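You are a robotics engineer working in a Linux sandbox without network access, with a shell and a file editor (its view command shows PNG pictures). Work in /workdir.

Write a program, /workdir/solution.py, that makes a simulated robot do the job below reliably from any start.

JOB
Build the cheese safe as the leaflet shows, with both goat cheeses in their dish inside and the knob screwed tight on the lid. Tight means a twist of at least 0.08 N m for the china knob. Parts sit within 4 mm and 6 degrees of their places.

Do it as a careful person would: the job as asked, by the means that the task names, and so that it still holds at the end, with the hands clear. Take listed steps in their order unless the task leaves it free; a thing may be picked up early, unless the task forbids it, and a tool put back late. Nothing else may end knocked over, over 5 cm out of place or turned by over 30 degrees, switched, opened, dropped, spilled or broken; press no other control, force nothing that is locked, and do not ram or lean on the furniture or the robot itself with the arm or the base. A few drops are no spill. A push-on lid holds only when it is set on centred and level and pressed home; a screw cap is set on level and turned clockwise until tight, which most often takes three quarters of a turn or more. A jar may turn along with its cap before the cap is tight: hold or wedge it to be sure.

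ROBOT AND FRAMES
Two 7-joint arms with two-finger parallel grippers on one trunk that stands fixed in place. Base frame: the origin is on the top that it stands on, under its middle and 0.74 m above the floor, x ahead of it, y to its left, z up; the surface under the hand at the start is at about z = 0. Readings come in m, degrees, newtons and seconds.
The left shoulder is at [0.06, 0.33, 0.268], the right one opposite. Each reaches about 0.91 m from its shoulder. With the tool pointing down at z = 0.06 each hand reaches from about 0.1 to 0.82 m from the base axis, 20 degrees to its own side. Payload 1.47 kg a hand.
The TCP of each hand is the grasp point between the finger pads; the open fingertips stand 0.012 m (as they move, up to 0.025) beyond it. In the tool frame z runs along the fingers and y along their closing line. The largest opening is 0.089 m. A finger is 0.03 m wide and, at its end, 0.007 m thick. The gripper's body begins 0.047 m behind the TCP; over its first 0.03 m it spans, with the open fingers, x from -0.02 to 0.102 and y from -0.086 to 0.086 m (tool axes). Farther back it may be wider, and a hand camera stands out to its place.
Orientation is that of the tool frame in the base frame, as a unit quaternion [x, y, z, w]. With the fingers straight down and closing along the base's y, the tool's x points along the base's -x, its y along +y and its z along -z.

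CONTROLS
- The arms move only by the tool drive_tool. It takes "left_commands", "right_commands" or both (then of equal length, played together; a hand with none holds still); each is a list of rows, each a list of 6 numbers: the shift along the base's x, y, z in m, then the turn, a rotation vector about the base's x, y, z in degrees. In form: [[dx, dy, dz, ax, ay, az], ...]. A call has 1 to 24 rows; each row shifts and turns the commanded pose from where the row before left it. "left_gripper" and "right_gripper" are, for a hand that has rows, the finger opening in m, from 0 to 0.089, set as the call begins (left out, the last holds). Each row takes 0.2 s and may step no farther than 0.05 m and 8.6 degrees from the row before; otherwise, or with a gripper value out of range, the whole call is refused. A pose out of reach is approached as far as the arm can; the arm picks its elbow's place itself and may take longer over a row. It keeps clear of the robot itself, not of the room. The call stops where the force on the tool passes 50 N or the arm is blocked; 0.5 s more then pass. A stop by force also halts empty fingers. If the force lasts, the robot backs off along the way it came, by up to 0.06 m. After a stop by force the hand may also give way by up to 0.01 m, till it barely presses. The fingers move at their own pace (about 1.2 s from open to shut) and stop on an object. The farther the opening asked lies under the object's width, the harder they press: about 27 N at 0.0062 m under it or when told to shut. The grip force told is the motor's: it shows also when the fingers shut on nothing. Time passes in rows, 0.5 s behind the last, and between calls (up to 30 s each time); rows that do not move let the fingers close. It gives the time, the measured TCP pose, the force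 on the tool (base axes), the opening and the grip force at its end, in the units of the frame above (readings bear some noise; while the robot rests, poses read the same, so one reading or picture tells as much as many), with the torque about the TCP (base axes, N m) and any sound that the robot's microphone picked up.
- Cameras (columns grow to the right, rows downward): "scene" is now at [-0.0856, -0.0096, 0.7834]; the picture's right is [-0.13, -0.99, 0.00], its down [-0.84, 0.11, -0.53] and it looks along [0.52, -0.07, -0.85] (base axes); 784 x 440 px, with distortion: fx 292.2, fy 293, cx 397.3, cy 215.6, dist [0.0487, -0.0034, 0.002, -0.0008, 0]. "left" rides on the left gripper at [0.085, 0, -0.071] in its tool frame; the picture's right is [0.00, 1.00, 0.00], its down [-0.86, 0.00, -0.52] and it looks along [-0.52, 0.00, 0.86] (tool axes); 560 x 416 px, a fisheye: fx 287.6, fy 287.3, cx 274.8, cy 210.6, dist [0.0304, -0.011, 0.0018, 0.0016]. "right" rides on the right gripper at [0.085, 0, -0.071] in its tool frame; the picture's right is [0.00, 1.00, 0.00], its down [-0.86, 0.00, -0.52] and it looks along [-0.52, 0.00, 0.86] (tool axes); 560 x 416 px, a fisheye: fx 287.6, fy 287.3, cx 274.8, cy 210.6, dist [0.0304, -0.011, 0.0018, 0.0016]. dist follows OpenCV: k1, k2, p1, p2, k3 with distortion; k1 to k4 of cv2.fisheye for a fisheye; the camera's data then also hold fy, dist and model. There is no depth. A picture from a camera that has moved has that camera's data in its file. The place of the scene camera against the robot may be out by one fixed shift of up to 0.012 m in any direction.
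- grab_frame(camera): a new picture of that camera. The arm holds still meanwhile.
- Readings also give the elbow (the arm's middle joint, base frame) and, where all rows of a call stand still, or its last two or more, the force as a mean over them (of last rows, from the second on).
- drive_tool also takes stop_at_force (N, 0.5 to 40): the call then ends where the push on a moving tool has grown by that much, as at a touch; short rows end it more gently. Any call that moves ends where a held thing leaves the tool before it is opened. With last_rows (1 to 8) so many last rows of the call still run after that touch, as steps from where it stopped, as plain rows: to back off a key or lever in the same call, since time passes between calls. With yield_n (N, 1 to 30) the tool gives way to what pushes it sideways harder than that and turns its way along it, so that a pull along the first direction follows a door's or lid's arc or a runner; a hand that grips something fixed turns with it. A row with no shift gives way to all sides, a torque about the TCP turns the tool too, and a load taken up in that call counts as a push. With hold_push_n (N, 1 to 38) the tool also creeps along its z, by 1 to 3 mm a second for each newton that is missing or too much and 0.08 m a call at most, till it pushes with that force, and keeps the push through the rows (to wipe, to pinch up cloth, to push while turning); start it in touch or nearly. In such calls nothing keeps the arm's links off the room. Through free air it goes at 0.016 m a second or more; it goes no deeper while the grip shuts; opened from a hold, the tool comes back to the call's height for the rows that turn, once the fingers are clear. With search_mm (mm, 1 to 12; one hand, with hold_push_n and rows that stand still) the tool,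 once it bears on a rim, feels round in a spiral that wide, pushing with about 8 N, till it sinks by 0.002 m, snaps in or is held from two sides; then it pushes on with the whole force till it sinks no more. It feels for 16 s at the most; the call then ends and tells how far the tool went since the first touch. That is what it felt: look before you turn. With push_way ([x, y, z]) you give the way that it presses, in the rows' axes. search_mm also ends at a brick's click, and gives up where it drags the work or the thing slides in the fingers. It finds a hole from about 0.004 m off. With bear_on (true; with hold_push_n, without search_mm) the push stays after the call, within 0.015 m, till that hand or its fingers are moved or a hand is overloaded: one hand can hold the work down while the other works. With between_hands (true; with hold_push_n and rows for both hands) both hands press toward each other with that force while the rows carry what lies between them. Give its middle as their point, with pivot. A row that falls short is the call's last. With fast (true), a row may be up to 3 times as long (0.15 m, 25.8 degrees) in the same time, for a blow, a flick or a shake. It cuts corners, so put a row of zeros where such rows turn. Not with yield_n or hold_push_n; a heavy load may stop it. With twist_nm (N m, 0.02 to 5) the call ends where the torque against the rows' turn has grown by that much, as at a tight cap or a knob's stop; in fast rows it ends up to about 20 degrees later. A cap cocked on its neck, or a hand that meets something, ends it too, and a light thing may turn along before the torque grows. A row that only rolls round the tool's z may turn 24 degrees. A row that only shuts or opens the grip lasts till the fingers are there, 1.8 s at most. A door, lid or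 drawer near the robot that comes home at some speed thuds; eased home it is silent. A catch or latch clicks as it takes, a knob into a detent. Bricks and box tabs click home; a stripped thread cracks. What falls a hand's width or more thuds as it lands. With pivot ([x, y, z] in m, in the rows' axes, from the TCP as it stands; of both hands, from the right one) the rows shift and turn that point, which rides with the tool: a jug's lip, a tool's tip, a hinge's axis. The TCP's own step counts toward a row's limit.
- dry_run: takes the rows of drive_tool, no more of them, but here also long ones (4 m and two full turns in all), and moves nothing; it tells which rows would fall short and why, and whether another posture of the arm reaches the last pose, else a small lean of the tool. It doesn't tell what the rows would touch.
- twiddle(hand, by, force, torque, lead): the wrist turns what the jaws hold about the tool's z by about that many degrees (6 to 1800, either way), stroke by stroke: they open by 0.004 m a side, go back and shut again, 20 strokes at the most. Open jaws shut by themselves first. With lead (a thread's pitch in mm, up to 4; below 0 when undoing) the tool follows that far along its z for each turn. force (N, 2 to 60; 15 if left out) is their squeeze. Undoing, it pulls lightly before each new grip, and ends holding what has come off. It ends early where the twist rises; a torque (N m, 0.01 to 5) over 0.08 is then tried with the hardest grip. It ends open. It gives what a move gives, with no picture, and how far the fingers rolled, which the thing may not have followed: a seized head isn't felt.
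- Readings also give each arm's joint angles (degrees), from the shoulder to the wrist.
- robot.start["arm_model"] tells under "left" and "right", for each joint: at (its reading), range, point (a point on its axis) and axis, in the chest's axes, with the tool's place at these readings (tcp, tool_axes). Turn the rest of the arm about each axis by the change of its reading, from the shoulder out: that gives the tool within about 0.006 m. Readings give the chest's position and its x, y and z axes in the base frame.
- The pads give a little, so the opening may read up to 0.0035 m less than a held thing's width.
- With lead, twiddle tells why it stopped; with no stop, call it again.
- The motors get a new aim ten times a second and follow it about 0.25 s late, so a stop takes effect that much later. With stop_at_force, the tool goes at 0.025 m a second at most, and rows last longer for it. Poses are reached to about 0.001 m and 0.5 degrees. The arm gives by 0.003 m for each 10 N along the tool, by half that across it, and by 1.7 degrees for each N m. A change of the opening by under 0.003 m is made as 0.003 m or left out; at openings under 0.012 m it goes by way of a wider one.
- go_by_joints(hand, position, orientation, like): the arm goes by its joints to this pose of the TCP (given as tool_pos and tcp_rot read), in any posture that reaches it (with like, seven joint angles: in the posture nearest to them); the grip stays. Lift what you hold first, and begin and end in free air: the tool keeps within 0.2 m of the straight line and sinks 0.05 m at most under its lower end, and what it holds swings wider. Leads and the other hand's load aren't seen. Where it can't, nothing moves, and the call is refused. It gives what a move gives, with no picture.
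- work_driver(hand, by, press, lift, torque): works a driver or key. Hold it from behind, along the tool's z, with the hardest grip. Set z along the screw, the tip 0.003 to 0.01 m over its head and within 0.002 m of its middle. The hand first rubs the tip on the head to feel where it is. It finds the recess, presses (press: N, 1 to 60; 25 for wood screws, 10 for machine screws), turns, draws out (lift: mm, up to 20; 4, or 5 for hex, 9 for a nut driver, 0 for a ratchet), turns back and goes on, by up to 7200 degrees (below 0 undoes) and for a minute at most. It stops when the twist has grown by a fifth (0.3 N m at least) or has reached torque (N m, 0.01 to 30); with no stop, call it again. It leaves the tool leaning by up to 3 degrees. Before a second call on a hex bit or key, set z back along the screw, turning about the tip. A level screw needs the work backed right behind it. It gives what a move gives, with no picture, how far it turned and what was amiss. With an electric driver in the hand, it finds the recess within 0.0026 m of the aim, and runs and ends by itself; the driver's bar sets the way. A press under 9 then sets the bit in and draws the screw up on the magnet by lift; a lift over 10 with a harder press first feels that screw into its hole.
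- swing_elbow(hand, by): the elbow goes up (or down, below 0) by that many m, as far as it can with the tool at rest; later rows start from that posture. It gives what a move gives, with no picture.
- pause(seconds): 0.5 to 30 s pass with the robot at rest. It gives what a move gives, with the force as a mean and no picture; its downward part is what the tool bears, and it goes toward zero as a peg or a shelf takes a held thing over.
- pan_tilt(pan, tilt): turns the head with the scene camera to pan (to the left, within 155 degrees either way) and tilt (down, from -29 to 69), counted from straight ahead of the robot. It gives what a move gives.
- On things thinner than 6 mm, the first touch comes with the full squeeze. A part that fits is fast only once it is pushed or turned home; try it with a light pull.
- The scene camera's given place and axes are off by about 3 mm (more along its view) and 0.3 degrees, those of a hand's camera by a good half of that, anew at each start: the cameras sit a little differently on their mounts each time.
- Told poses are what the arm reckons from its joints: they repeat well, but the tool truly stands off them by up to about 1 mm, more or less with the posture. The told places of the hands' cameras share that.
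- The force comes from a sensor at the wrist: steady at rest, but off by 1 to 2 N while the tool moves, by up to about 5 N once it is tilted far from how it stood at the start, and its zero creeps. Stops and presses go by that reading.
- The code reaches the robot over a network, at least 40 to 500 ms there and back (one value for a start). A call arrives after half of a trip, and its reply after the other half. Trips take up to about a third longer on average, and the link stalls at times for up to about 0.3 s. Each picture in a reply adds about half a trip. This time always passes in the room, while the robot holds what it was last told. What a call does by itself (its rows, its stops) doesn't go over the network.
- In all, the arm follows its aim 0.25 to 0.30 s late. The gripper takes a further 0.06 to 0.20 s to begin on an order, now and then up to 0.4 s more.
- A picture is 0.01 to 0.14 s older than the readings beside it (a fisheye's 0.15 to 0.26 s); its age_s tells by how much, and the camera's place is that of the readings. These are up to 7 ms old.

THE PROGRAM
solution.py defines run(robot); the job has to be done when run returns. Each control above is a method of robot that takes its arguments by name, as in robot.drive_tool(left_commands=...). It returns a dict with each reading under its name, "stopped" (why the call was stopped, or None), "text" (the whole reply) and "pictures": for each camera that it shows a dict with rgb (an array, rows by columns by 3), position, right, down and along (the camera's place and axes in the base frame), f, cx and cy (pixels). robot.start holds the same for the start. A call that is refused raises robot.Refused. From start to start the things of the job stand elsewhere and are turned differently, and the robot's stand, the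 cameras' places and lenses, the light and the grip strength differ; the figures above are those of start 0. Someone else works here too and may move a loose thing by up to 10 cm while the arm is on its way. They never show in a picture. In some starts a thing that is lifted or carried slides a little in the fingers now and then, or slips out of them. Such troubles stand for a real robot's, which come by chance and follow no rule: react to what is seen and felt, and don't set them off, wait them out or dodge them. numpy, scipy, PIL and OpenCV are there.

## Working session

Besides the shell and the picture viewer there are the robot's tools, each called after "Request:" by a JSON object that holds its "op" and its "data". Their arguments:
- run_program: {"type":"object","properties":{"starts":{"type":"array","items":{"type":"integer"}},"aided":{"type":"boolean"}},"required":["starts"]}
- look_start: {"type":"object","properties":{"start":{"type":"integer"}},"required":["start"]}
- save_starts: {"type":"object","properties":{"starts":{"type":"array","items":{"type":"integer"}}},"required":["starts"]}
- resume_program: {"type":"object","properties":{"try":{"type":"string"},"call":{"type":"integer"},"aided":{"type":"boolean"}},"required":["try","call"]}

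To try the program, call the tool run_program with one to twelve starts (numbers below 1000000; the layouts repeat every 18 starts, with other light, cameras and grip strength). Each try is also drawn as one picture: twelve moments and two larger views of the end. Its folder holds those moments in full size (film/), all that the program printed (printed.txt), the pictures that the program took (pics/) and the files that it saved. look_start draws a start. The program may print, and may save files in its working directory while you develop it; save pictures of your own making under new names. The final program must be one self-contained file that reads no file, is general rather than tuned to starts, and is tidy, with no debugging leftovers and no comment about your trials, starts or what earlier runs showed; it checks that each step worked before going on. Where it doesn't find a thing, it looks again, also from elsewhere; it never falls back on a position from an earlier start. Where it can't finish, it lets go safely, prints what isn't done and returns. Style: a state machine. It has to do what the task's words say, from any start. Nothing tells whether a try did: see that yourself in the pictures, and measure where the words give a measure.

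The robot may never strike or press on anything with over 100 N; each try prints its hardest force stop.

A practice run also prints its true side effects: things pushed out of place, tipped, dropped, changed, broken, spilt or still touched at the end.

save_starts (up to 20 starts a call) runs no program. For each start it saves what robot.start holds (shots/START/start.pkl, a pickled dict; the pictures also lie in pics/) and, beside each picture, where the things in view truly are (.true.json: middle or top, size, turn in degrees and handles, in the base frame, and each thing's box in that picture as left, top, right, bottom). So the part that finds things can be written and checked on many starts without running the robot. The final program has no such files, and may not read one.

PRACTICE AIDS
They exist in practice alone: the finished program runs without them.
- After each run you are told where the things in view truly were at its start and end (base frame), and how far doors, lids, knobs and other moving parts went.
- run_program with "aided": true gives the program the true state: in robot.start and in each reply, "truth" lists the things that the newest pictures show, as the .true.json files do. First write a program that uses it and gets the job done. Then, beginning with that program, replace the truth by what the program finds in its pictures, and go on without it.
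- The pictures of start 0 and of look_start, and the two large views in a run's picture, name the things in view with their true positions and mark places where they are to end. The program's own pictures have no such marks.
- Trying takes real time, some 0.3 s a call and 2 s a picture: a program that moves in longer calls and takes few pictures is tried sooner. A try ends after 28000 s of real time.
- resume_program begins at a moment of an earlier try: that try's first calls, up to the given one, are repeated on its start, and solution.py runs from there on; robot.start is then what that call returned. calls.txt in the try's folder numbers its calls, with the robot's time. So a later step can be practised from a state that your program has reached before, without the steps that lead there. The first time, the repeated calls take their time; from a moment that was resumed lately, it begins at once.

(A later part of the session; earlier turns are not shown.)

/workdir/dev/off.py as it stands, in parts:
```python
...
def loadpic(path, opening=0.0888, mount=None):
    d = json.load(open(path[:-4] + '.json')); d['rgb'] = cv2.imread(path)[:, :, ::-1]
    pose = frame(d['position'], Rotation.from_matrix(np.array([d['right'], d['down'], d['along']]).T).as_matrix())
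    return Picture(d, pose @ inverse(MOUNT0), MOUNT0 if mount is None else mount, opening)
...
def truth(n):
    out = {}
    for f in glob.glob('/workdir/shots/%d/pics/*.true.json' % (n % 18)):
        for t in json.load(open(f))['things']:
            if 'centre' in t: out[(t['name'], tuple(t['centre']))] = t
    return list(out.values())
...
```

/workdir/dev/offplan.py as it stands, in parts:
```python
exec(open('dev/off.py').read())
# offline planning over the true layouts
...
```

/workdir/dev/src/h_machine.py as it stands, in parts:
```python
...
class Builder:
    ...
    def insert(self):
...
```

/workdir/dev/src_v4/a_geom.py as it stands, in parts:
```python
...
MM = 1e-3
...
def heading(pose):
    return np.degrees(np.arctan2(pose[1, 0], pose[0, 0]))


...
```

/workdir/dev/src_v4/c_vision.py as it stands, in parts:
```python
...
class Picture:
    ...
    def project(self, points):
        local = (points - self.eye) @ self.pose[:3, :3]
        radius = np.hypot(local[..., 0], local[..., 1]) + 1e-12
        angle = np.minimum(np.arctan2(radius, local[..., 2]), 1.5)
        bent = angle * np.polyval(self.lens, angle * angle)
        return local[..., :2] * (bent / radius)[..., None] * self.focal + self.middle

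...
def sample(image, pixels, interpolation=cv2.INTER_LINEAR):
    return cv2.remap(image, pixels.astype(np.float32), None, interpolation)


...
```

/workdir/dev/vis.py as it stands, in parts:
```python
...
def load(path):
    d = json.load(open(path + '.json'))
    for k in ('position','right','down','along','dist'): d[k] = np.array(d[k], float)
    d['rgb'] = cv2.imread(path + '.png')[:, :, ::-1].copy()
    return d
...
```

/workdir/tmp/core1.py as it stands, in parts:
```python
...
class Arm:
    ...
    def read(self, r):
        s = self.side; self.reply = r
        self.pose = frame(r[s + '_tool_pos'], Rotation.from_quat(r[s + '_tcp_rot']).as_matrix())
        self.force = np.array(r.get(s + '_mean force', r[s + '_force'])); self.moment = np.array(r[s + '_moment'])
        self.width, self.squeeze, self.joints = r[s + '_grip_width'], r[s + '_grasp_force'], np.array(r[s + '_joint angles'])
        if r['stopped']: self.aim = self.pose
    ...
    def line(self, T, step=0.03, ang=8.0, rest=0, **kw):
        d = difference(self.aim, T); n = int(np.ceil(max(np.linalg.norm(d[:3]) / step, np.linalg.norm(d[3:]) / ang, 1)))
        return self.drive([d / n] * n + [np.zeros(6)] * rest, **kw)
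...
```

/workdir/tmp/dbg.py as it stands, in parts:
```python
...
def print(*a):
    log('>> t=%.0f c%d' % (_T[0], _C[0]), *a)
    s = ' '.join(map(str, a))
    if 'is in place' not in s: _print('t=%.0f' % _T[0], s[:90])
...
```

Request:
{"op": "run_program", "data": {"starts": [61,62,63,64,65,66,67,68]}}

```text
start 61: the program ran to its end; ended at 1817 s after 930 calls; force stops 0; side effects: none; picture: runs/026_start61/film.png
truly, at the start (base frame, m): cheese safe base middle [0.242, -0.024, 0.013], turned 146.0 degrees; grooved post middle [0.225, 0.34, 0.068], turned -90.0 degrees; grooved post middle [0.225, 0.28, 0.068], turned 0.0 degrees; grooved post middle [0.225, 0.22, 0.068], turned -90.0 degrees; grooved post middle [0.225, 0.16, 0.068], turned 0.0 degrees; long gauze panel middle [0.455, 0.305, 0.057], turned -90.0 degrees; long gauze panel middle [0.355, 0.305, 0.057], turned -90.0 degrees; short gauze panel middle [0.405, 0.175, 0.057], turned -90.0 degrees; short gauze panel middle [0.3, 0.175, 0.057], turned -90.0 degrees; blue stoneware dish middle [0.273, -0.244, 0.018], turned -88.0 degrees; goat cheese middle [0.289, -0.393, 0.027], turned 30.0 degrees; goat cheese middle [0.156, -0.408, 0.017], turned -36.0 degrees; cheese safe lid middle [0.411, -0.302, 0.036], turned -88.0 degrees; china knob middle [0.096, -0.234, 0.016], turned 25.0 degrees; lid board middle [0.333, -0.304, 0.011], turned -88.0 degrees; panel board middle [0.34, 0.25, 0.015], turned -90.0 degrees
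truly, at the end (base frame, m): cheese safe base middle [0.243, -0.024, 0.013], turned 146.0 degrees; grooved post middle [0.274, -0.112, 0.064], turned 56.0 degrees; grooved post middle [0.212, 0.064, 0.064], turned -123.0 degrees; grooved post middle [0.148, -0.029, 0.064], turned -34.0 degrees; long gauze panel middle [0.21, -0.07, 0.073], turned -33.0 degrees; short gauze panel middle [0.179, 0.018, 0.073], turned -125.0 degrees; blue stoneware dish middle [0.242, -0.024, 0.029], turned -34.0 degrees; goat cheese middle [0.265, -0.04, 0.047], turned 116.0 degrees; goat cheese middle [0.219, -0.009, 0.047], turned 110.0 degrees; cheese safe lid middle [0.241, -0.023, 0.128], turned -36.0 degrees; china knob middle [0.241, -0.023, 0.146], turned -177.0 degrees
t=1240 The knob is set down.
t=1337 SCREW: the right hand did not get where it was sent
t=1561 SCREW: the right hand did not get where it was sent
t=1817 The cheese safe is built.

start 62: the program ran to its end; ended at 2027 s after 1469 calls; force stops 0; side effects: none; picture: runs/026_start62/film.png
truly, at the start (base frame, m): cheese safe base middle [0.309, 0.02, 0.013], turned 80.0 degrees; grooved post middle [0.275, 0.39, 0.068], turned -90.0 degrees; grooved post middle [0.275, 0.33, 0.068], turned 0.0 degrees; grooved post middle [0.275, 0.27, 0.068], turned -90.0 degrees; grooved post middle [0.275, 0.21, 0.068], turned 0.0 degrees; long gauze panel middle [0.505, 0.355, 0.057], turned -90.0 degrees; long gauze panel middle [0.405, 0.355, 0.057], turned -90.0 degrees; short gauze panel middle [0.455, 0.225, 0.057], turned -90.0 degrees; short gauze panel middle [0.35, 0.225, 0.057], turned -90.0 degrees; blue stoneware dish middle [0.294, -0.193, 0.018], turned -113.0 degrees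; goat cheese middle [0.346, -0.403, 0.023], turned -121.0 degrees; goat cheese middle [0.179, -0.333, 0.017], turned 63.0 degrees; cheese safe lid middle [0.472, -0.254, 0.036], turned -87.0 degrees; china knob middle [0.164, -0.195, 0.016], turned -157.0 degrees; lid board middle [0.394, -0.258, 0.011], turned -87.0 degrees; small red t-shirt middle [0.661, 0.029, 0.032], its own corners (two of the hem, then the upper outer ends) [[0.576, 0.014, 0.002], [0.653, 0.033, 0.001], [0.709, -0.069, 0.001], [0.604, 0.103, 0.001]], the middle of its top edge [0.751, 0.001, 0.002], 21% lying open
truly, at the end (base frame, m): cheese safe base middle [0.309, 0.02, 0.013], turned 80.0 degrees; grooved post middle [0.349, -0.064, 0.064], turned 80.0 degrees; grooved post middle [0.241, -0.044, 0.064], turned -11.0 degrees; grooved post middle [0.377, 0.083, 0.064], turned 170.0 degrees; grooved post middle [0.268, 0.103, 0.064], turned -101.0 degrees; long gauze panel middle [0.363, 0.009, 0.073], turned 80.0 degrees; long gauze panel middle [0.255, 0.03, 0.073], turned 80.0 degrees; short gauze panel middle [0.323, 0.093, 0.073], turned -10.0 degrees; short gauze panel middle [0.376, 0.198, 0.027], turned -91.0 degrees; blue stoneware dish middle [0.308, 0.02, 0.029], turned -100.0 degrees; goat cheese middle [0.302, -0.006, 0.047], turned -42.0 degrees; goat cheese middle [0.312, 0.05, 0.047], turned 111.0 degrees; cheese safe lid middle [0.472, -0.254, 0.036], turned -87.0 degrees; china knob middle [0.164, -0.195, 0.016], turned -157.0 degrees
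t=303 GRASP: stopped in row 9 (right hand): the held thing left the tool; the commanded pose is 
t=893 CARRY: stopped in row 7 (left hand): the held thing left the tool; the commanded pose is n
t=1063 CHOOSE: neither hand can get at the next part
t=1135 CHOOSE: neither hand can get at the next part
t=1206 CHOOSE: neither hand can get at the next part
t=1278 CHOOSE: neither hand can get at the next part
t=1351 CHOOSE: neither hand can get at the next part
t=1425 CHOOSE: neither hand can get at the next part
t=1496 CHOOSE: neither hand can get at the next part
t=1572 CHOOSE: neither hand can get at the next part
t=1644 CHOOSE: neither hand can get at the next part
t=1716 CHOOSE: neither hand can get at the next part
t=1789 CHOOSE: neither hand can get at the next part
t=1864 CHOOSE: neither hand can get at the next part
t=1934 CHOOSE: neither hand can get at the next part
t=2010 CHOOSE: neither hand can get at the next part
t=2027 Not done: short panel not in place, lid not in place, knob not in place, knob not screwed

start 63: the program ran to its end; ended at 1735 s after 1093 calls; force stops 0; side effects: none; picture: runs/026_start63/film.png
truly, at the start (base frame, m): cheese safe base middle [0.255, -0.081, 0.013], turned 57.0 degrees; grooved post middle [0.175, 0.29, 0.068], turned -90.0 degrees; grooved post middle [0.175, 0.23, 0.068], turned 0.0 degrees; grooved post middle [0.175, 0.17, 0.068], turned -90.0 degrees; grooved post middle [0.175, 0.11, 0.068], turned 0.0 degrees; long gauze panel middle [0.405, 0.255, 0.057], turned -90.0 degrees; long gauze panel middle [0.305, 0.255, 0.057], turned -90.0 degrees; short gauze panel middle [0.355, 0.125, 0.057], turned -90.0 degrees; short gauze panel middle [0.25, 0.125, 0.057], turned -90.0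 degrees; blue stoneware dish middle [0.232, -0.298, 0.018], turned -90.0 degrees; goat cheese middle [0.235, -0.412, 0.027], turned -90.0 degrees; goat cheese middle [0.168, -0.455, 0.027], turned -90.0 degrees; cheese safe lid middle [0.368, -0.36, 0.036], turned -90.0 degrees; china knob middle [0.065, -0.212, 0.016], turned -157.0 degrees; cheese safe leaflet middle [0.575, -0.448, 0.133], turned -91.0 degrees; panel board middle [0.29, 0.2, 0.015], turned -90.0 degrees
truly, at the end (base frame, m): cheese safe base middle [0.255, -0.08, 0.013], turned 57.0 degrees; grooved post middle [0.26, -0.173, 0.064], turned 57.0 degrees; grooved post middle [0.25, 0.013, 0.064], turned -124.0 degrees; grooved post middle [0.167, -0.112, 0.064], turned -33.0 degrees; long gauze panel middle [0.209, -0.049, 0.073], turned -123.0 degrees; short gauze panel middle [0.213, -0.142, 0.073], turned -34.0 degrees; blue stoneware dish middle [0.255, -0.08, 0.029], turned -124.0 degrees; goat cheese middle [0.24, -0.102, 0.047], turned -4.0 degrees; cheese safe lid middle [0.254, -0.08, 0.128], turned 56.0 degrees; china knob middle [0.255, -0.08, 0.146], turned 141.0 degrees
t=314 CARRY: stopped in row 7 (right hand): the held thing left the tool; the commanded pose is 
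t=882 RELEASE: the long panel is not seen where it was put
t=1246 The knob is set down.
t=1384 SCREW: the right hand did not get where it was sent
t=1591 RELEASE: the knob is not screwed home
t=1735 The cheese safe is built.

start 64: the program ran to its end; ended at 1952 s after 1051 calls; force stops 0; side effects: none; picture: runs/026_start64/film.png
truly, at the start (base frame, m): cheese safe base middle [0.449, -0.095, 0.013], turned 103.0 degrees; grooved post middle [0.275, 0.29, 0.068], turned -90.0 degrees; grooved post middle [0.275, 0.23, 0.068], turned 0.0 degrees; grooved post middle [0.275, 0.17, 0.068], turned -90.0 degrees; grooved post middle [0.275, 0.11, 0.068], turned 0.0 degrees; long gauze panel middle [0.505, 0.255, 0.057], turned -90.0 degrees; long gauze panel middle [0.405, 0.255, 0.057], turned -90.0 degrees; short gauze panel middle [0.455, 0.125, 0.057], turned -90.0 degrees; short gauze panel middle [0.35, 0.125, 0.057], turned -90.0 degrees; blue stoneware dish middle [0.323, -0.299, 0.018], turned -89.0 degrees; goat cheese middle [0.328, -0.413, 0.027], turned -89.0 degrees; goat cheese middle [0.27, -0.396, 0.027], turned -90.0 degrees; cheese safe lid middle [0.46, -0.36, 0.036], turned -89.0 degrees; china knob middle [0.247, -0.182, 0.016], turned -22.0 degrees; panel board middle [0.39, 0.2, 0.015], turned -90.0 degrees; lid board middle [0.382, -0.361, 0.011], turned -89.0 degrees
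truly, at the end (base frame, m): cheese safe base middle [0.449, -0.096, 0.013], turned 103.0 degrees; grooved post middle [0.519, -0.157, 0.064], turned 103.0 degrees; grooved post middle [0.377, -0.035, 0.064], turned -77.0 degrees; grooved post middle [0.486, -0.01, 0.064], turned -166.0 degrees; grooved post middle [0.411, -0.182, 0.064], turned 13.0 degrees; long gauze panel middle [0.503, -0.084, 0.073], turned -78.0 degrees; long gauze panel middle [0.393, -0.108, 0.073], turned -77.0 degrees; short gauze panel middle [0.465, -0.169, 0.073], turned -168.0 degrees; blue stoneware dish middle [0.448, -0.095, 0.029], turned -77.0 degrees; goat cheese middle [0.454, -0.122, 0.047], turned -46.0 degrees; cheese safe lid middle [0.449, -0.096, 0.128], turned -79.0 degrees; china knob middle [0.449, -0.096, 0.146], turned 22.0 degrees
t=341 GRASP: stopped in row 2 (right hand): the held thing left the tool; the commanded pose is 
t=1418 RELEASE: the knob is not seen where it was put
t=1566 The knob is set down.
t=1582 APPROACH: the knob is not where it was
t=1952 The cheese safe is built.

start 65: the program ran to its end; ended at 1268 s after 789 calls; force stops 0; side effects: none; picture: runs/026_start65/film.png
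truly, at the start (base frame, m): cheese safe base middle [0.398, 0.007, 0.013], turned 175.0 degrees; grooved post middle [0.275, 0.39, 0.068], turned -90.0 degrees; grooved post middle [0.275, 0.33, 0.068], turned 0.0 degrees; grooved post middle [0.275, 0.27, 0.068], turned -90.0 degrees; grooved post middle [0.275, 0.21, 0.068], turned 0.0 degrees; long gauze panel middle [0.505, 0.355, 0.057], turned -90.0 degrees; long gauze panel middle [0.405, 0.355, 0.057], turned -90.0 degrees; short gauze panel middle [0.455, 0.225, 0.057], turned -90.0 degrees; short gauze panel middle [0.35, 0.225, 0.057], turned -90.0 degrees; blue stoneware dish middle [0.285, -0.134, 0.018], turned 177.0 degrees; goat cheese middle [0.358, -0.313, 0.027], turned 179.0 degrees; goat cheese middle [0.239, -0.345, 0.027], turned 39.0 degrees; cheese safe lid middle [0.468, -0.26, 0.036], turned -90.0 degrees; china knob middle [0.177, -0.212, 0.016], turned -6.0 degrees; panel board middle [0.39, 0.3, 0.015], turned -90.0 degrees; lid board middle [0.39, -0.26, 0.011], turned -90.0 degrees
truly, at the end (base frame, m): cheese safe base middle [0.398, 0.006, 0.013], turned 175.0 degrees; grooved post middle [0.468, -0.054, 0.064], turned 86.0 degrees; grooved post middle [0.318, -0.043, 0.064], turned -5.0 degrees; grooved post middle [0.327, 0.067, 0.064], turned -95.0 degrees; long gauze panel middle [0.393, -0.049, 0.073], turned 176.0 degrees; short gauze panel middle [0.322, 0.012, 0.073], turned -94.0 degrees; blue stoneware dish middle [0.397, 0.008, 0.029], turned 175.0 degrees; cheese safe lid middle [0.396, 0.006, 0.128], turned -4.0 degrees; china knob middle [0.396, 0.006, 0.146], turned 50.0 degrees
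t=1014 The knob is set down.
t=1268 The cheese safe is built.

start 66: the program ran to its end; ended at 1548 s after 811 calls; force stops 0; side effects: none; picture: runs/026_start66/film.png
truly, at the start (base frame, m): cheese safe base middle [0.318, -0.019, 0.013], turned -162.0 degrees; grooved post middle [0.227, 0.331, 0.068], turned -88.0 degrees; grooved post middle [0.23, 0.271, 0.068], turned 2.0 degrees; grooved post middle [0.232, 0.211, 0.068], turned -88.0 degrees; grooved post middle [0.235, 0.151, 0.068], turned 2.0 degrees; long gauze panel middle [0.459, 0.306, 0.057], turned -88.0 degrees; long gauze panel middle [0.359, 0.302, 0.057], turned -88.0 degrees; short gauze panel middle [0.414, 0.174, 0.057], turned -88.0 degrees; short gauze panel middle [0.309, 0.17, 0.057], turned -88.0 degrees; blue stoneware dish middle [0.255, -0.297, 0.018], turned -10.0 degrees; goat cheese middle [0.301, -0.468, 0.022], turned 6.0 degrees; goat cheese middle [0.175, -0.413, 0.024], turned 111.0 degrees; cheese safe lid middle [0.417, -0.3, 0.036], turned -89.0 degrees; china knob middle [0.072, -0.22, 0.016], turned 53.0 degrees; panel board middle [0.346, 0.246, 0.015], turned -88.0 degrees; lid board middle [0.339, -0.301, 0.011], turned -89.0 degrees
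truly, at the end (base frame, m): cheese safe base middle [0.318, -0.019, 0.013], turned -162.0 degrees; grooved post middle [0.263, -0.094, 0.064], turned 18.0 degrees; grooved post middle [0.229, 0.01, 0.064], turned -72.0 degrees; short gauze panel middle [0.246, -0.042, 0.073], turned -71.0 degrees; blue stoneware dish middle [0.319, -0.018, 0.029], turned 18.0 degrees; cheese safe lid middle [0.321, -0.016, 0.128], turned 18.0 degrees; china knob middle [0.321, -0.016, 0.146], turned 15.0 degrees
t=1163 APPROACH: the knob is not where it was
t=1548 The cheese safe is built.

start 67: the program ran to its end; ended at 1504 s after 719 calls; force stops 0; side effects: none; picture: runs/026_start67/film.png
truly, at the start (base frame, m): cheese safe base middle [0.36, 0.017, 0.013], turned -179.0 degrees; grooved post middle [0.275, 0.34, 0.068], turned -90.0 degrees; grooved post middle [0.275, 0.28, 0.068], turned 0.0 degrees; grooved post middle [0.275, 0.22, 0.068], turned -90.0 degrees; grooved post middle [0.275, 0.16, 0.068], turned 0.0 degrees; long gauze panel middle [0.505, 0.305, 0.057], turned -90.0 degrees; long gauze panel middle [0.405, 0.305, 0.057], turned -90.0 degrees; short gauze panel middle [0.455, 0.175, 0.057], turned -90.0 degrees; short gauze panel middle [0.35, 0.175, 0.057], turned -90.0 degrees; blue stoneware dish middle [0.292, -0.263, 0.018], turned 103.0 degrees; goat cheese middle [0.348, -0.399, 0.027], turned -169.0 degrees; goat cheese middle [0.219, -0.423, 0.022], turned -7.0 degrees; cheese safe lid middle [0.468, -0.31, 0.036], turned -90.0 degrees; china knob middle [0.194, -0.166, 0.016], turned 95.0 degrees; panel board middle [0.39, 0.25, 0.015], turned -90.0 degrees; lid board middle [0.39, -0.31, 0.011], turned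 -90.0 degrees
truly, at the end (base frame, m): cheese safe base middle [0.36, 0.017, 0.013], turned -179.0 degrees; grooved post middle [0.435, 0.073, 0.064], turned -179.0 degrees; grooved post middle [0.436, -0.037, 0.064], turned 91.0 degrees; grooved post middle [0.284, 0.071, 0.064], turned -89.0 degrees; grooved post middle [0.285, -0.04, 0.064], turned 1.0 degrees; long gauze panel middle [0.361, -0.038, 0.073], turned 1.0 degrees; long gauze panel middle [0.359, 0.072, 0.073], turned 1.0 degrees; short gauze panel middle [0.436, 0.018, 0.073], turned -89.0 degrees; short gauze panel middle [0.284, 0.016, 0.073], turned -89.0 degrees; blue stoneware dish middle [0.36, 0.017, 0.029], turned 1.0 degrees; goat cheese middle [0.334, 0.017, 0.047], turned -108.0 degrees; goat cheese middle [0.39, 0.017, 0.047], turned 25.0 degrees; cheese safe lid middle [0.362, 0.017, 0.128], turned 0.0 degrees; china knob middle [0.362, 0.017, 0.146], turned 98.0 degrees
t=1503 The cheese safe is built.

start 68: the program ran to its end; ended at 1263 s after 731 calls; force stops 0; side effects: none; picture: runs/026_start68/film.png
truly, at the start (base frame, m): cheese safe base middle [0.286, 0.014, 0.013], turned -25.0 degrees; grooved post middle [0.225, 0.39, 0.068], turned -90.0 degrees; grooved post middle [0.225, 0.33, 0.068], turned 0.0 degrees; grooved post middle [0.225, 0.27, 0.068], turned -90.0 degrees; grooved post middle [0.225, 0.21, 0.068], turned 0.0 degrees; long gauze panel middle [0.455, 0.355, 0.057], turned -90.0 degrees; long gauze panel middle [0.355, 0.355, 0.057], turned -90.0 degrees; short gauze panel middle [0.405, 0.225, 0.057], turned -90.0 degrees; short gauze panel middle [0.3, 0.225, 0.057], turned -90.0 degrees; blue stoneware dish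 middle [0.281, -0.199, 0.018], turned -90.0 degrees; goat cheese middle [0.301, -0.37, 0.027], turned 28.0 degrees; goat cheese middle [0.191, -0.341, 0.027], turned -79.0 degrees; cheese safe lid middle [0.417, -0.26, 0.036], turned -90.0 degrees; china knob middle [0.1, -0.113, 0.016], turned 49.0 degrees; lid board middle [0.339, -0.26, 0.011], turned -90.0 degrees; cheese safe leaflet middle [0.623, -0.342, 0.133], turned -90.0 degrees
truly, at the end (base frame, m): cheese safe base middle [0.286, 0.014, 0.013], turned -25.0 degrees; grooved post middle [0.194, -0.004, 0.064], turned -25.0 degrees; grooved post middle [0.24, 0.096, 0.064], turned -115.0 degrees; long gauze panel middle [0.262, -0.036, 0.073], turned 155.0 degrees; short gauze panel middle [0.217, 0.046, 0.073], turned -115.0 degrees; blue stoneware dish middle [0.286, 0.013, 0.029], turned 155.0 degrees; goat cheese middle [0.263, 0.024, 0.047], turned 93.0 degrees; cheese safe lid middle [0.287, 0.013, 0.128], turned -26.0 degrees; china knob middle [0.286, 0.013, 0.146], turned 83.0 degrees
t=1263 The cheese safe is built.
```

```bash
cd /workdir; cp -r dev/src dev/src_v4
for s in 61 63 64 66; do echo == $s; grep -n -E "^>>|twiddle|knob sunk|^JOB.*knob|unreach|unwind|   ! " runs/026_start$s/log.txt | cut -c1-260 | grep -v "is in place" | tail -42; done
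```

```text
== 61
204:JOB t=1178 c680 right knob [  95.7 -233.9   15.5] tilt 0 -> place None [ 230. -550.    0.] pick [110.8  68.9  36.4 171.1  -0.  -30. ] put [286.3 -52.5  36.4 172.5   0.  -30. ]
214:>> t=1240 c710 The knob is set down.
215:JOB t=1240 c712 right knob [ 230.4 -550.7   15.5] tilt 0 -> place 12 [241.1 -24.3 136.9] pick [278.8 -52.3  38.7 172.3   0.    0. ] put [355.3  59.3 175.6 177.1   0.   -0. ]
225:   twiddle ['time: 1334.7', 'fingers rolled: 720.0', 'strokes: 5'] [240.7 -24.3 175.4]
226:   ! 1336.8  ["right hand out of reach, approached as far as the arm can: row 6 (row 6: the arm would meet the robot's body; short by 0.0 m and 8.0 degrees)"] [241.3 -24.2 174.5]
227:>> t=1337 c744 SCREW: the right hand did not get where it was sent
228:   unreachable right 10 [250.3 -24.  339.7 194.   -0.   25. ] short: row 2, 3, 4, 5, 6, 7, 8, 9 (row 2: the arm would meet the robot's body; short by 0.04 m and
229:   unwind right [355.5  59.3 330.  316.2  -0.9   1.6]
231:JOB t=1485 c814 right knob [240.7 -24.1 150.9] tilt 0 -> place 12 [240.7 -24.1 135.4] pick [355.3  59.4 174.  206.7   0.    0. ] put [355.3  59.4 174.  206.7   0.    0. ]
236:   twiddle ['time: 1557.9', 'fingers rolled: 720.0', 'strokes: 5'] [240.1 -23.9 172.2]
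237:   ! 1560.9  ["right hand out of reach, approached as far as the arm can: row 10 (row 10: the arm would meet the robot's body; short by 0.0 m and 8.0 degrees)"] [240.1 -23.8 171.7]
238:>> t=1561 c830 SCREW: the right hand did not get where it was sent
239:   unreachable right 1 [355.2  59.5 240.2 314.5  -0.3  -0.5] short: row 1 (row 1: the arm would meet the robot's body; short by 0.057 m and 0.0 degrees; anothe
240:   unreachable right 1 [369.9  55.9 240.2 318.1  -0.3  -0.5] short: row 1 (row 1: the arm would meet the robot's body; short by 0.074 m and 0.0 degrees; anothe
241:   unreachable right 1 [385.8  59.8 240.2 314.2  -0.3  -0.5] short: row 1 (row 1: the arm would meet the robot's body; short by 0.075 m and 0.0 degrees; anothe
242:   unreachable right 10 [282.  -30.2 339.7 200.2   0.   25. ] short: row 2, 3, 4, 5, 6, 7, 8, 9 (row 2: the arm would meet the robot's body; short by 0.029 m an
243:   unwind right [339.5  55.2 330.  318.8  -0.3  -0.5]
245:JOB t=1685 c903 right knob [239.5 -25.5 150.9] tilt 0 -> place 12 [239.5 -25.5 135.4] pick [353.5  59.5 174.1 147.3  -0.   -0. ] put [353.5  59.5 174.1 147.3  -0.   -0. ]
250:   twiddle ['time: 1766.6', 'fingers rolled: 720.0', 'strokes: 6'] [240.8 -22.8 173.1]
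251:   ! 1794.8 the twist at the wrist rose to the torque asked for [] [239.8 -25.4 171.6]
252:   twiddle ['time: 1794.8', 'fingers rolled: 196.0', 'strokes: 4', 'stopped: the twist at the wrist rose to the torque asked for'] [239.8 -25.4 171.6]
254:   knob sunk 7.4 lid vs base [-1.3  1.8  1.5  0.  -0.  -2.4]
256:>> t=1817 c930 The cheese safe is built.
== 63
4:   unreachable left 11 [650.9 -74.7  38.6 164.6   0.    0. ] hort: row 10, 11 (row 10: the arm would meet the other arm; short by 0.012 m and 1.0 degrees; anot
5:   unreachable left 11 [644.1 -74.5  38.6 164.4   0.    0. ] hort: row 10, 11 (row 10: the arm would meet the other arm; short by 0.012 m and 1.0 degrees; anot
6:   unreachable left 11 [657.6 -74.9  38.6 164.8   0.    0. ] hort: row 10, 11 (row 10: the arm would meet the other arm; short by 0.012 m and 1.0 degrees; anot
7:   unreachable left 11 [650.9 -74.7  38.6 344.6   0.    0. ] hort: row 10, 11 (row 10: the arm would meet the other arm; short by 0.01 m and 1.0 degrees; anoth
8:   unreachable left 11 [644.1 -74.5  38.6 344.4   0.    0. ] hort: row 10, 11 (row 10: the arm would meet the other arm; short by 0.009 m and 1.0 degrees; anot
9:   unreachable left 11 [644.1 -74.5  42.6 164.4   0.    0. ] hort: row 10, 11 (row 10: the arm would meet the other arm; short by 0.012 m and 1.0 degrees; anot
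10:   unreachable left 11 [657.6 -74.9  38.6 344.8   0.    0. ] hort: row 10, 11 (row 10: the arm would meet the other arm; short by 0.01 m and 1.0 degrees; anoth
43:   ! 313.8 stopped in row 7 (right hand): the held thing left the tool; the commanded  [] [ 258.7 -459.2  110.7]
44:>> t=314 c204 CARRY: stopped in row 7 (right hand): the held thing left the tool; the commanded pose is now the measured one
73:   unreachable right 11 [513.4  77.1 111.  190.8   0.    0. ] short: row 10, 11 (row 10: the arm would meet the other arm; short by 0.02 m and 2.0 degrees; anot
74:   unreachable right 11 [510.1  77.  110.5 190.9   0.   15. ] short: row 10 (row 10: the arm would meet the other arm; short by 0.008 m and 1.0 degrees; another
157:>> t=882 c615 RELEASE: the long panel is not seen where it was put
222:JOB t=1192 c844 right knob [  64.8 -211.2   15.5] tilt 0 -> place None [ 380. -160.    0.] pick [131.   87.9  40.2 182.1  -0.  -15. ] put [356.8  26.3  40.2  63.7  -0.  -15. ]
232:>> t=1246 c875 The knob is set down.
233:JOB t=1246 c877 right knob [ 380.  -161.    15.5] tilt 0 -> place 12 [254.7 -80.8 136.2] pick [361.9  27.8  38.7  92.2   0.    0. ] put [316.2  52.  174.9 184.7   0.    0. ]
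243:   twiddle ['time: 1337.0', 'fingers rolled: 720.0', 'strokes: 6'] [254.2 -79.3 174.3]
244:   twiddle ['time: 1382.1', 'fingers rolled: 720.0', 'strokes: 5'] [254.6 -79.  174.4]
245:   ! 1384.1  ["right hand out of reach, approached as far as the arm can: row 7 (row 7: the arm would meet the robot's body; short by 0.0 m and 7.0 degrees)"] [254.9 -78.5 173.2]
246:>> t=1384 c912 SCREW: the right hand did not get where it was sent
247:   unreachable right 10 [246.  -29.7 339.7 199.7   0.   25. ] short: row 2, 3, 4, 5, 6, 7, 8, 9 (row 2: the arm would meet the robot's body; short by 0.049 m an
248:   unwind right [330.   52.2 330.  313.6  -1.1   0.5]
250:JOB t=1514 c983 right knob [253.3 -79.8 144.9] tilt 0 -> place 12 [253.3 -79.8 129.4] pick [316.1  52.3 168.1 154.2   0.    0. ] put [316.1  52.3 168.1 154.2   0.    0. ]
255:   ! 1587.4 the twist at the wrist rose to the torque asked for [] [251.4 -81.  167.7]
256:   twiddle ['time: 1587.4', 'fingers rolled: 669.0', 'strokes: 6', 'stopped: the twist at the wrist rose to the torque asked for'] [251.4 -81.  167.7]
258:   knob sunk -3.4 lid vs base [-2.2  1.7  1.5  0.  -0.   0.9]
259:>> t=1591 c1001 RELEASE: the knob is not screwed home
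261:JOB t=1682 c1069 right knob [252.3 -80.  148.6] tilt 0 -> place 12 [252.3 -80.  133.1] pick [315.4  52.4 171.8 155.1   0.    0. ] put [315.4  52.4 171.8 155.1   0.    0. ]
266:   ! 1717.8 the twist at the wrist rose to the torque asked for [] [253.3 -79.3 171.3]
267:   twiddle ['time: 1717.8', 'fingers rolled: 1.0', 'strokes: 2', 'stopped: the twist at the wrist rose to the torque asked for'] [253.3 -79.3 171.3]
269:   knob sunk 5.1 lid vs base [-0.2  0.6  1.8  0.  -0.  -0.9]
271:>> t=1735 c1093 The cheese safe is built.
== 64
34:   ! 340.6 stopped in row 2 (right hand): the held thing left the tool; the commanded  [] [ 268.7 -395.2   43.4]
35:>> t=341 c186 GRASP: stopped in row 2 (right hand): the held thing left the tool; the commanded pose is now the measured one
211:JOB t=1344 c793 left knob [ 246.7 -181.6   15.5] tilt 180 -> place None [170. -70.  15.] pick [527.  -70.3  27.4 190.3   0.   60. ] put [411.4 -74.8  32.9 194.8   0.  -30. ]
221:>> t=1418 c826 RELEASE: the knob is not seen where it was put
224:JOB t=1506 c887 right knob [160.4 -65.1  15.3] tilt 77 -> place None [170. -70.   0.] pick [297.7  69.1  39.3 247.4 -29.1 -13.8] put [268.1  62.8  28.3 237.2   0.   60. ]
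234:>> t=1566 c920 The knob is set down.
235:JOB t=1566 c922 right knob [169.9 -70.7  15.4] tilt 0 -> place 12 [444.3 -95.5 136.7] pick [281.7  67.   38.6 173.    0.    0. ] put [450.2  31.4 175.4 191.   -0.    0. ]
238:>> t=1582 c930 APPROACH: the knob is not where it was
240:JOB t=1704 c999 right knob [232.1 -48.7  15.5] tilt 0 -> place 12 [443.7 -95.5 136.7] pick [329.8  58.5  38.7 181.5   0.    0. ] put [449.6  31.4 175.4 190.9   0.    0. ]
250:   twiddle ['time: 1813.0', 'fingers rolled: 720.0', 'strokes: 6'] [447.5 -95.2 173. ]
251:   twiddle ['time: 1866.2', 'fingers rolled: 720.0', 'strokes: 6'] [446.5 -95.6 173.4]
252:   twiddle ['time: 1919.5', 'fingers rolled: 720.0', 'strokes: 6'] [446.5 -95.3 171.3]
253:   ! 1933.9 the twist at the wrist rose to the torque asked for [] [447.3 -96.  170.9]
254:   twiddle ['time: 1933.9', 'fingers rolled: 2.0', 'strokes: 2', 'stopped: the twist at the wrist rose to the torque asked for'] [447.3 -96.  170.9]
256:   knob sunk 6.6 lid vs base [ 1.8  0.9  1.2  0.  -0.  -1.8]
258:>> t=1952 c1051 The cheese safe is built.
== 66
202:JOB t=1142 c673 right knob [  73.  -219.6   15.5] tilt 0 -> place None [ 260. -520.    0.] pick [118.9  81.7  36.4 158.3  -0.  -30. ] put [284.  -43.1  36.4 193.1  -0.  -30. ]
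205:>> t=1163 c681 APPROACH: the knob is not where it was
208:JOB t=1286 c749 right knob [  93.2 -121.4   15.5] tilt 0 -> place 12 [323.2 -19.3 136.6] pick [211.2  81.   38.7 189.    0.    0. ] put [407.2  49.7 175.3 178.2   0.    0. ]
220:   twiddle ['time: 1413.7', 'fingers rolled: 720.0', 'strokes: 6'] [320.1 -18.3 172.6]
221:   twiddle ['time: 1466.8', 'fingers rolled: 720.0', 'strokes: 6'] [320.1 -16.4 173.4]
222:   ! 1526.3 the twist at the wrist rose to the torque asked for [] [321.4 -15.8 171.9]
223:   twiddle ['time: 1526.3', 'fingers rolled: 701.0', 'strokes: 7', 'stopped: the twist at the wrist rose to the torque asked for'] [321.4 -15.8 171.9]
225:   knob sunk 6.3 lid vs base [ 2.9  2.6  1.6 -0.   0.   0.1]
227:>> t=1548 c811 The cheese safe is built.
```

```bash
cd /workdir; grep -n -E "^>>|^JOB|SURVEY|   ! " runs/026_start62/log.txt | cut -c1-330 | sed -n 18,42p; ls runs/026_start62/film; python - <<'EOF'
import importlib
for m in ('mujoco','pybullet','numba','torch','trimesh','pyflakes','pycodestyle'):
    try: importlib.import_module(m); print(m,'yes')
    except Exception as e: print(m,'no')
EOF
```

```text
95:JOB t=659 c445 left post [275.7 389.8  67.5] tilt 0 -> place 3 [348.5 -64.    5.7] pick [223.8  15.5 111.  254.6   0.    0. ] put [488.4 -53.8 106.7 133.2   0.    0. ]
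108:>> t=720 c488 The post is in place.
109:JOB t=720 c490 left long panel [406.  354.9  57.5] tilt 0 -> place 8 [255.   29.1  26. ] pick [346.9   4.1 103.7 265.7   0.    0. ] put [358.5 -57.1 119.7 137.    0.    0. ]
128:>> t=796 c543 The long panel is in place.
129:JOB t=796 c545 left long panel [506.1 354.7  57.5] tilt 0 -> place 7 [363.8   9.8  26. ] pick [446.8   3.2 103.7 266.6   0.    0. ] put [441.4 -46.5 119.7 126.3   0.    0. ]
148:>> t=872 c598 The long panel is in place.
149:JOB t=872 c600 left short panel [350.8 225.   57.5] tilt 0 -> place 10 [322.7  93.3  26. ] pick [309.2 -19.8 103.7 109.4   0.    0. ] put [353.6 -42.  119.7 211.8   0.    0. ]
155:   ! 893.0 stopped in row 7 (left hand): the held thing left the tool; the commanded p [] [346.9 181.  207.3]
156:>> t=893 c616 CARRY: stopped in row 7 (left hand): the held thing left the tool; the commanded pose is now the measured one
157:SURVEY t=964 c674 #112 board [390 299   5] t0 s59; board [ 394 -258    5] t0 s59; base [309  20  13] t0 s62; lid [ 472 -253   36] t0 s75; short [456 225  58] t0 s53; knob [ 164 -195   16] t0 s80; short [377 198  28] t108 s67 placed [0, 1, 2, 3, 4, 5, 6, 7, 8] []
158:JOB t=993 c682 left short panel [455.9 224.5  57.5] tilt 0 -> place 10 [322.3  93.6  26. ] pick [409.7 -14.9 103.7 104.5   0.    0. ] put [353.1 -42.  119.7 211.8   0.    0. ]
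177:>> t=1063 c733 The short panel is in place.
178:>> t=1063 c733 CHOOSE: neither hand can get at the next part
179:SURVEY t=1135 c788 #131 board [390 299   5] t0 s59; board [ 394 -258    5] t0 s59; base [309  21  13] t0 s62; lid [ 473 -253   36] t0 s75; knob [ 164 -195   16] t0 s80; short [377 198  28] t108 s67 placed [0, 1, 2, 3, 4, 5, 6, 7, 8, 10] []
180:>> t=1135 c788 CHOOSE: neither hand can get at the next part
181:SURVEY t=1206 c844 #143 board [390 299   5] t0 s59; board [ 394 -258    5] t0 s59; base [308  21  13] t0 s62; lid [ 472 -253   36] t0 s75; knob [ 164 -195   16] t0 s80; short [377 198  28] t108 s67 placed [0, 1, 2, 3, 4, 5, 6, 7, 8, 10] []
182:>> t=1206 c844 CHOOSE: neither hand can get at the next part
183:SURVEY t=1278 c900 #155 board [390 299   5] t0 s59; board [ 394 -258    5] t0 s59; base [309  20  13] t0 s62; lid [ 472 -253   36] t0 s75; knob [ 164 -195   16] t0 s80; short [377 198  28] t108 s67 placed [0, 1, 2, 3, 4, 5, 6, 7, 8, 10] []
184:>> t=1278 c900 CHOOSE: neither hand can get at the next part
185:SURVEY t=1351 c957 #167 board [390 299   5] t0 s59; board [ 394 -258    5] t0 s59; base [309  21  13] t0 s62; lid [ 473 -253   36] t0 s75; knob [ 164 -195   16] t0 s80; short [377 198  28] t108 s67 placed [0, 1, 2, 3, 4, 5, 6, 7, 8, 10] []
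186:>> t=1351 c957 CHOOSE: neither hand can get at the next part
187:SURVEY t=1425 c1013 #179 board [390 299   5] t0 s59; board [ 394 -258    5] t0 s59; base [308  21  13] t0 s62; lid [ 472 -253   36] t0 s75; knob [ 164 -195   16] t0 s80; short [377 198  28] t108 s67 placed [0, 1, 2, 3, 4, 5, 6, 7, 8, 10] []
188:>> t=1425 c1013 CHOOSE: neither hand can get at the next part
189:SURVEY t=1496 c1069 #191 board [390 299   5] t0 s59; board [ 394 -258    5] t0 s59; base [309  20  13] t0 s62; lid [ 472 -253   36] t0 s75; knob [ 164 -195   16] t0 s80; short [377 198  28] t108 s67 placed [0, 1, 2, 3, 4, 5, 6, 7, 8, 10] []
190:>> t=1496 c1069 CHOOSE: neither hand can get at the next part
00_0s.png
01_50s.png
02_103s.png
03_207s.png
04_321s.png
05_505s.png
06_701s.png
07_916s.png
08_1144s.png
09_1409s.png
10_1733s.png
11_2027s.png
mujoco yes
pybullet no
numba no
torch no
trimesh no
pyflakes no
pycodestyle no
```

View /workdir/runs/026_start62/film.png

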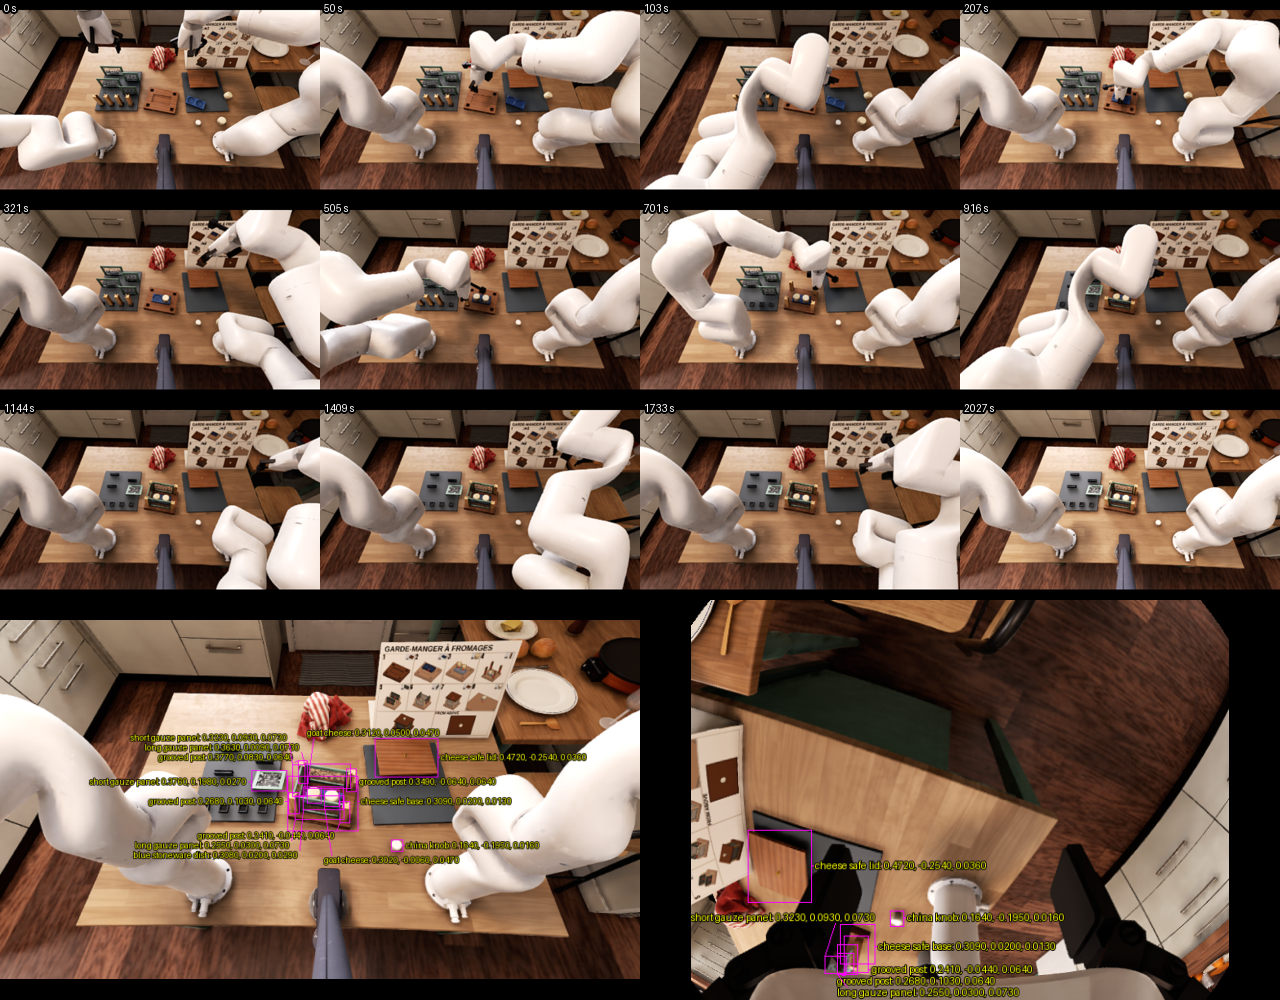

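```bash
cd /workdir; python -c "import mujoco; print(mujoco.__version__)"; cat > tmp/t7.py <<'EOF'
exec(open('dev/off.py').read()); sys.path.insert(0,'tmp'); from nth import nth
d='runs/026_start62'; S=pickle.load(open(d+'/states.pkl','rb'))
ims=[]
for n in range(120,132):
    side,mount,w,things,job=S[n]; p=loadpic(nth(d,n),mount=mount); print(n,side,(p.eye*1000).round())
    if side=='left' and len(ims)<3:
        xs=np.arange(540,240,-0.5)*MM; ys=np.arange(470,130,-0.5)*MM
        grid=np.stack(np.broadcast_arrays(xs[:,None],ys,0.030),-1)
        im=sample(p.rgb,p.project(grid),cv2.INTER_CUBIC); im=(255*(np.clip(im,0,255)/255)**0.6).astype(np.uint8)[:,:,::-1].copy()
        for x in range(250,540,50): cv2.putText(im,str(x),(0,int((540-x)*2)),0,0.4,(0,255,255)); cv2.line(im,(0,int((540-x)*2)),(10,int((540-x)*2)),(0,255,255))
        for y in range(150,470,50): cv2.putText(im,str(y),(int((470-y)*2),20),0,0.4,(0,255,255)); cv2.line(im,(int((470-y)*2),0),(int((470-y)*2),10),(0,255,255))
        ims.append(im)
cv2.imwrite('tmp/a.png',np.hstack([ims[0],ims[2]]))
print([(k,(P[:3,3]*1000).round(),round(heading(P))) for k,P,pl in things if k=='board'])
EOF
python tmp/t7.py
```

```text
3.10.0
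120 left [329. 361. 437.]
121 left [329. 279. 437.]
122 left [330. 170. 437.]
123 left [400.  81. 437.]
124 left [279. -49. 436.]
125 left [ 261. -158.  437.]
126 right [ 320. -459.  442.]
127 right [ 379. -399.  442.]
128 right [ 329. -279.  443.]
129 right [ 399. -200.  443.]
130 right [329. -80. 443.]
131 right [260. -20. 443.]
[('board', array([390., 299.,  -0.]), 0), ('board', array([ 394., -258.,    0.]), 3)]
```

View /workdir/tmp/a.png

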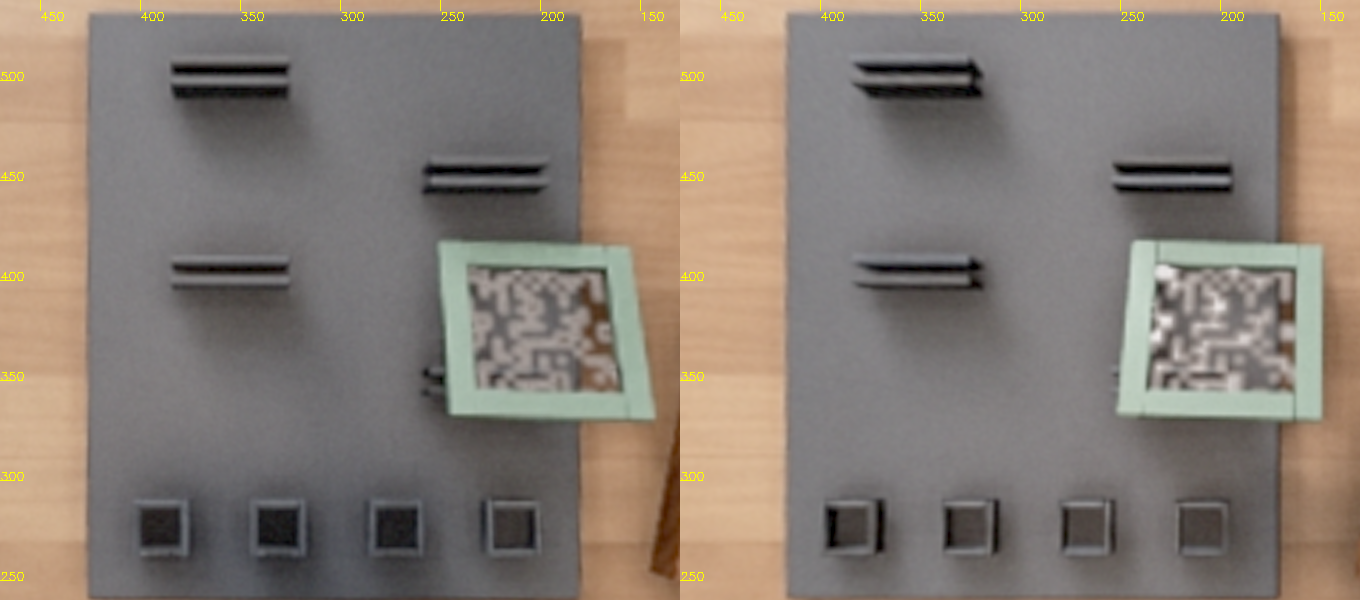

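```bash
cd /workdir
cat tmp/loads.py | head -20; tail -5 runs/020_start0/calls.txt | cut -c1-200; sed -n 60,65p runs/020_start0/calls.txt | cut -c1-250; python - <<'EOF'
exec(open('dev/off.py').read())
for t in truth(0): print(t['name'],t['centre'],t['yaw'],t.get('size'))
print(json.load(open(glob.glob('shots/0/pics/*scene*.true.json')[0]))['things'][0])
EOF
ls runs/020_start0/film
```

```text
# dataset of in-hand pictures: (run, look, side, kind, job index, index in job)
import re,glob,sys
sys.path.insert(0,'/workdir/tmp'); from nth import nth
def loads(pattern='/workdir/runs/024_*'):
    out=[]
    for d in sorted(glob.glob(pattern)):
        job=0
        for l in open(d+'/log.txt'):
            m=re.match(r'JOB t=\d+ c\d+ (\w+) ([a-z ]+) \[',l)
            if m: side,kind=m.groups(); job+=1; k=0
            m=re.match(r'   load #(\d+) .* w ([\d.]+)',l)
            if m: out.append((d,int(m.group(1)),side,kind,job,k,float(m.group(2)))); k+=1
    return out
59 90.2 s drive_tool
60 93.6 s drive_tool
61 95.7 s drive_tool
62 98.0 s drive_tool
63 98.2 s grab_frame
60 93.6 s drive_tool
61 95.7 s drive_tool
62 98.0 s drive_tool
63 98.2 s grab_frame
cheese safe base [0.351, -0.125, 0.013] -97.0 [0.196, 0.156, 0.026]
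grooved post [0.275, 0.24, 0.068] -90.0 [0.02, 0.02, 0.115]
grooved post [0.275, 0.18, 0.068] 0.0 [0.02, 0.02, 0.115]
grooved post [0.275, 0.12, 0.068] -90.0 [0.02, 0.02, 0.115]
grooved post [0.275, 0.06, 0.068] 0.0 [0.02, 0.02, 0.115]
long gauze panel [0.505, 0.205, 0.057] -90.0 [0.138, 0.006, 0.095]
long gauze panel [0.405, 0.205, 0.057] -90.0 [0.138, 0.006, 0.095]
short gauze panel [0.455, 0.075, 0.057] -90.0 [0.098, 0.006, 0.095]
short gauze panel [0.35, 0.075, 0.057] -90.0 [0.098, 0.006, 0.095]
blue stoneware dish [0.317, -0.327, 0.018] -75.0 [0.116, 0.056, 0.016]
goat cheese [0.328, -0.451, 0.027] -88.0 [0.044, 0.044, 0.034]
goat cheese [0.268, -0.519, 0.027] -15.0 [0.044, 0.044, 0.034]
cheese safe lid [0.459, -0.394, 0.036] -88.0 [0.188, 0.148, 0.028]
china knob [0.227, -0.325, 0.026] 65.0 [0.03, 0.03, 0.031]
panel board [0.39, 0.15, 0.015] -90.0 [0.26, 0.31, 0.03]
lid board [0.381, -0.397, 0.011] -88.0 [0.26, 0.31, 0.022]
{'name': 'cheese safe base', 'centre': [0.351, -0.125, 0.013], 'size': [0.196, 0.156, 0.026], 'yaw': -97.0, 'tilt': 0, 'foot_top_z': [0.0, 0.026], 'box': [382, 197, 449, 245]}
00_0s.png
01_9s.png
02_21s.png
03_27s.png
04_38s.png
05_44s.png
06_55s.png
07_61s.png
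08_73s.png
09_81s.png
10_94s.png
11_98s.png
```

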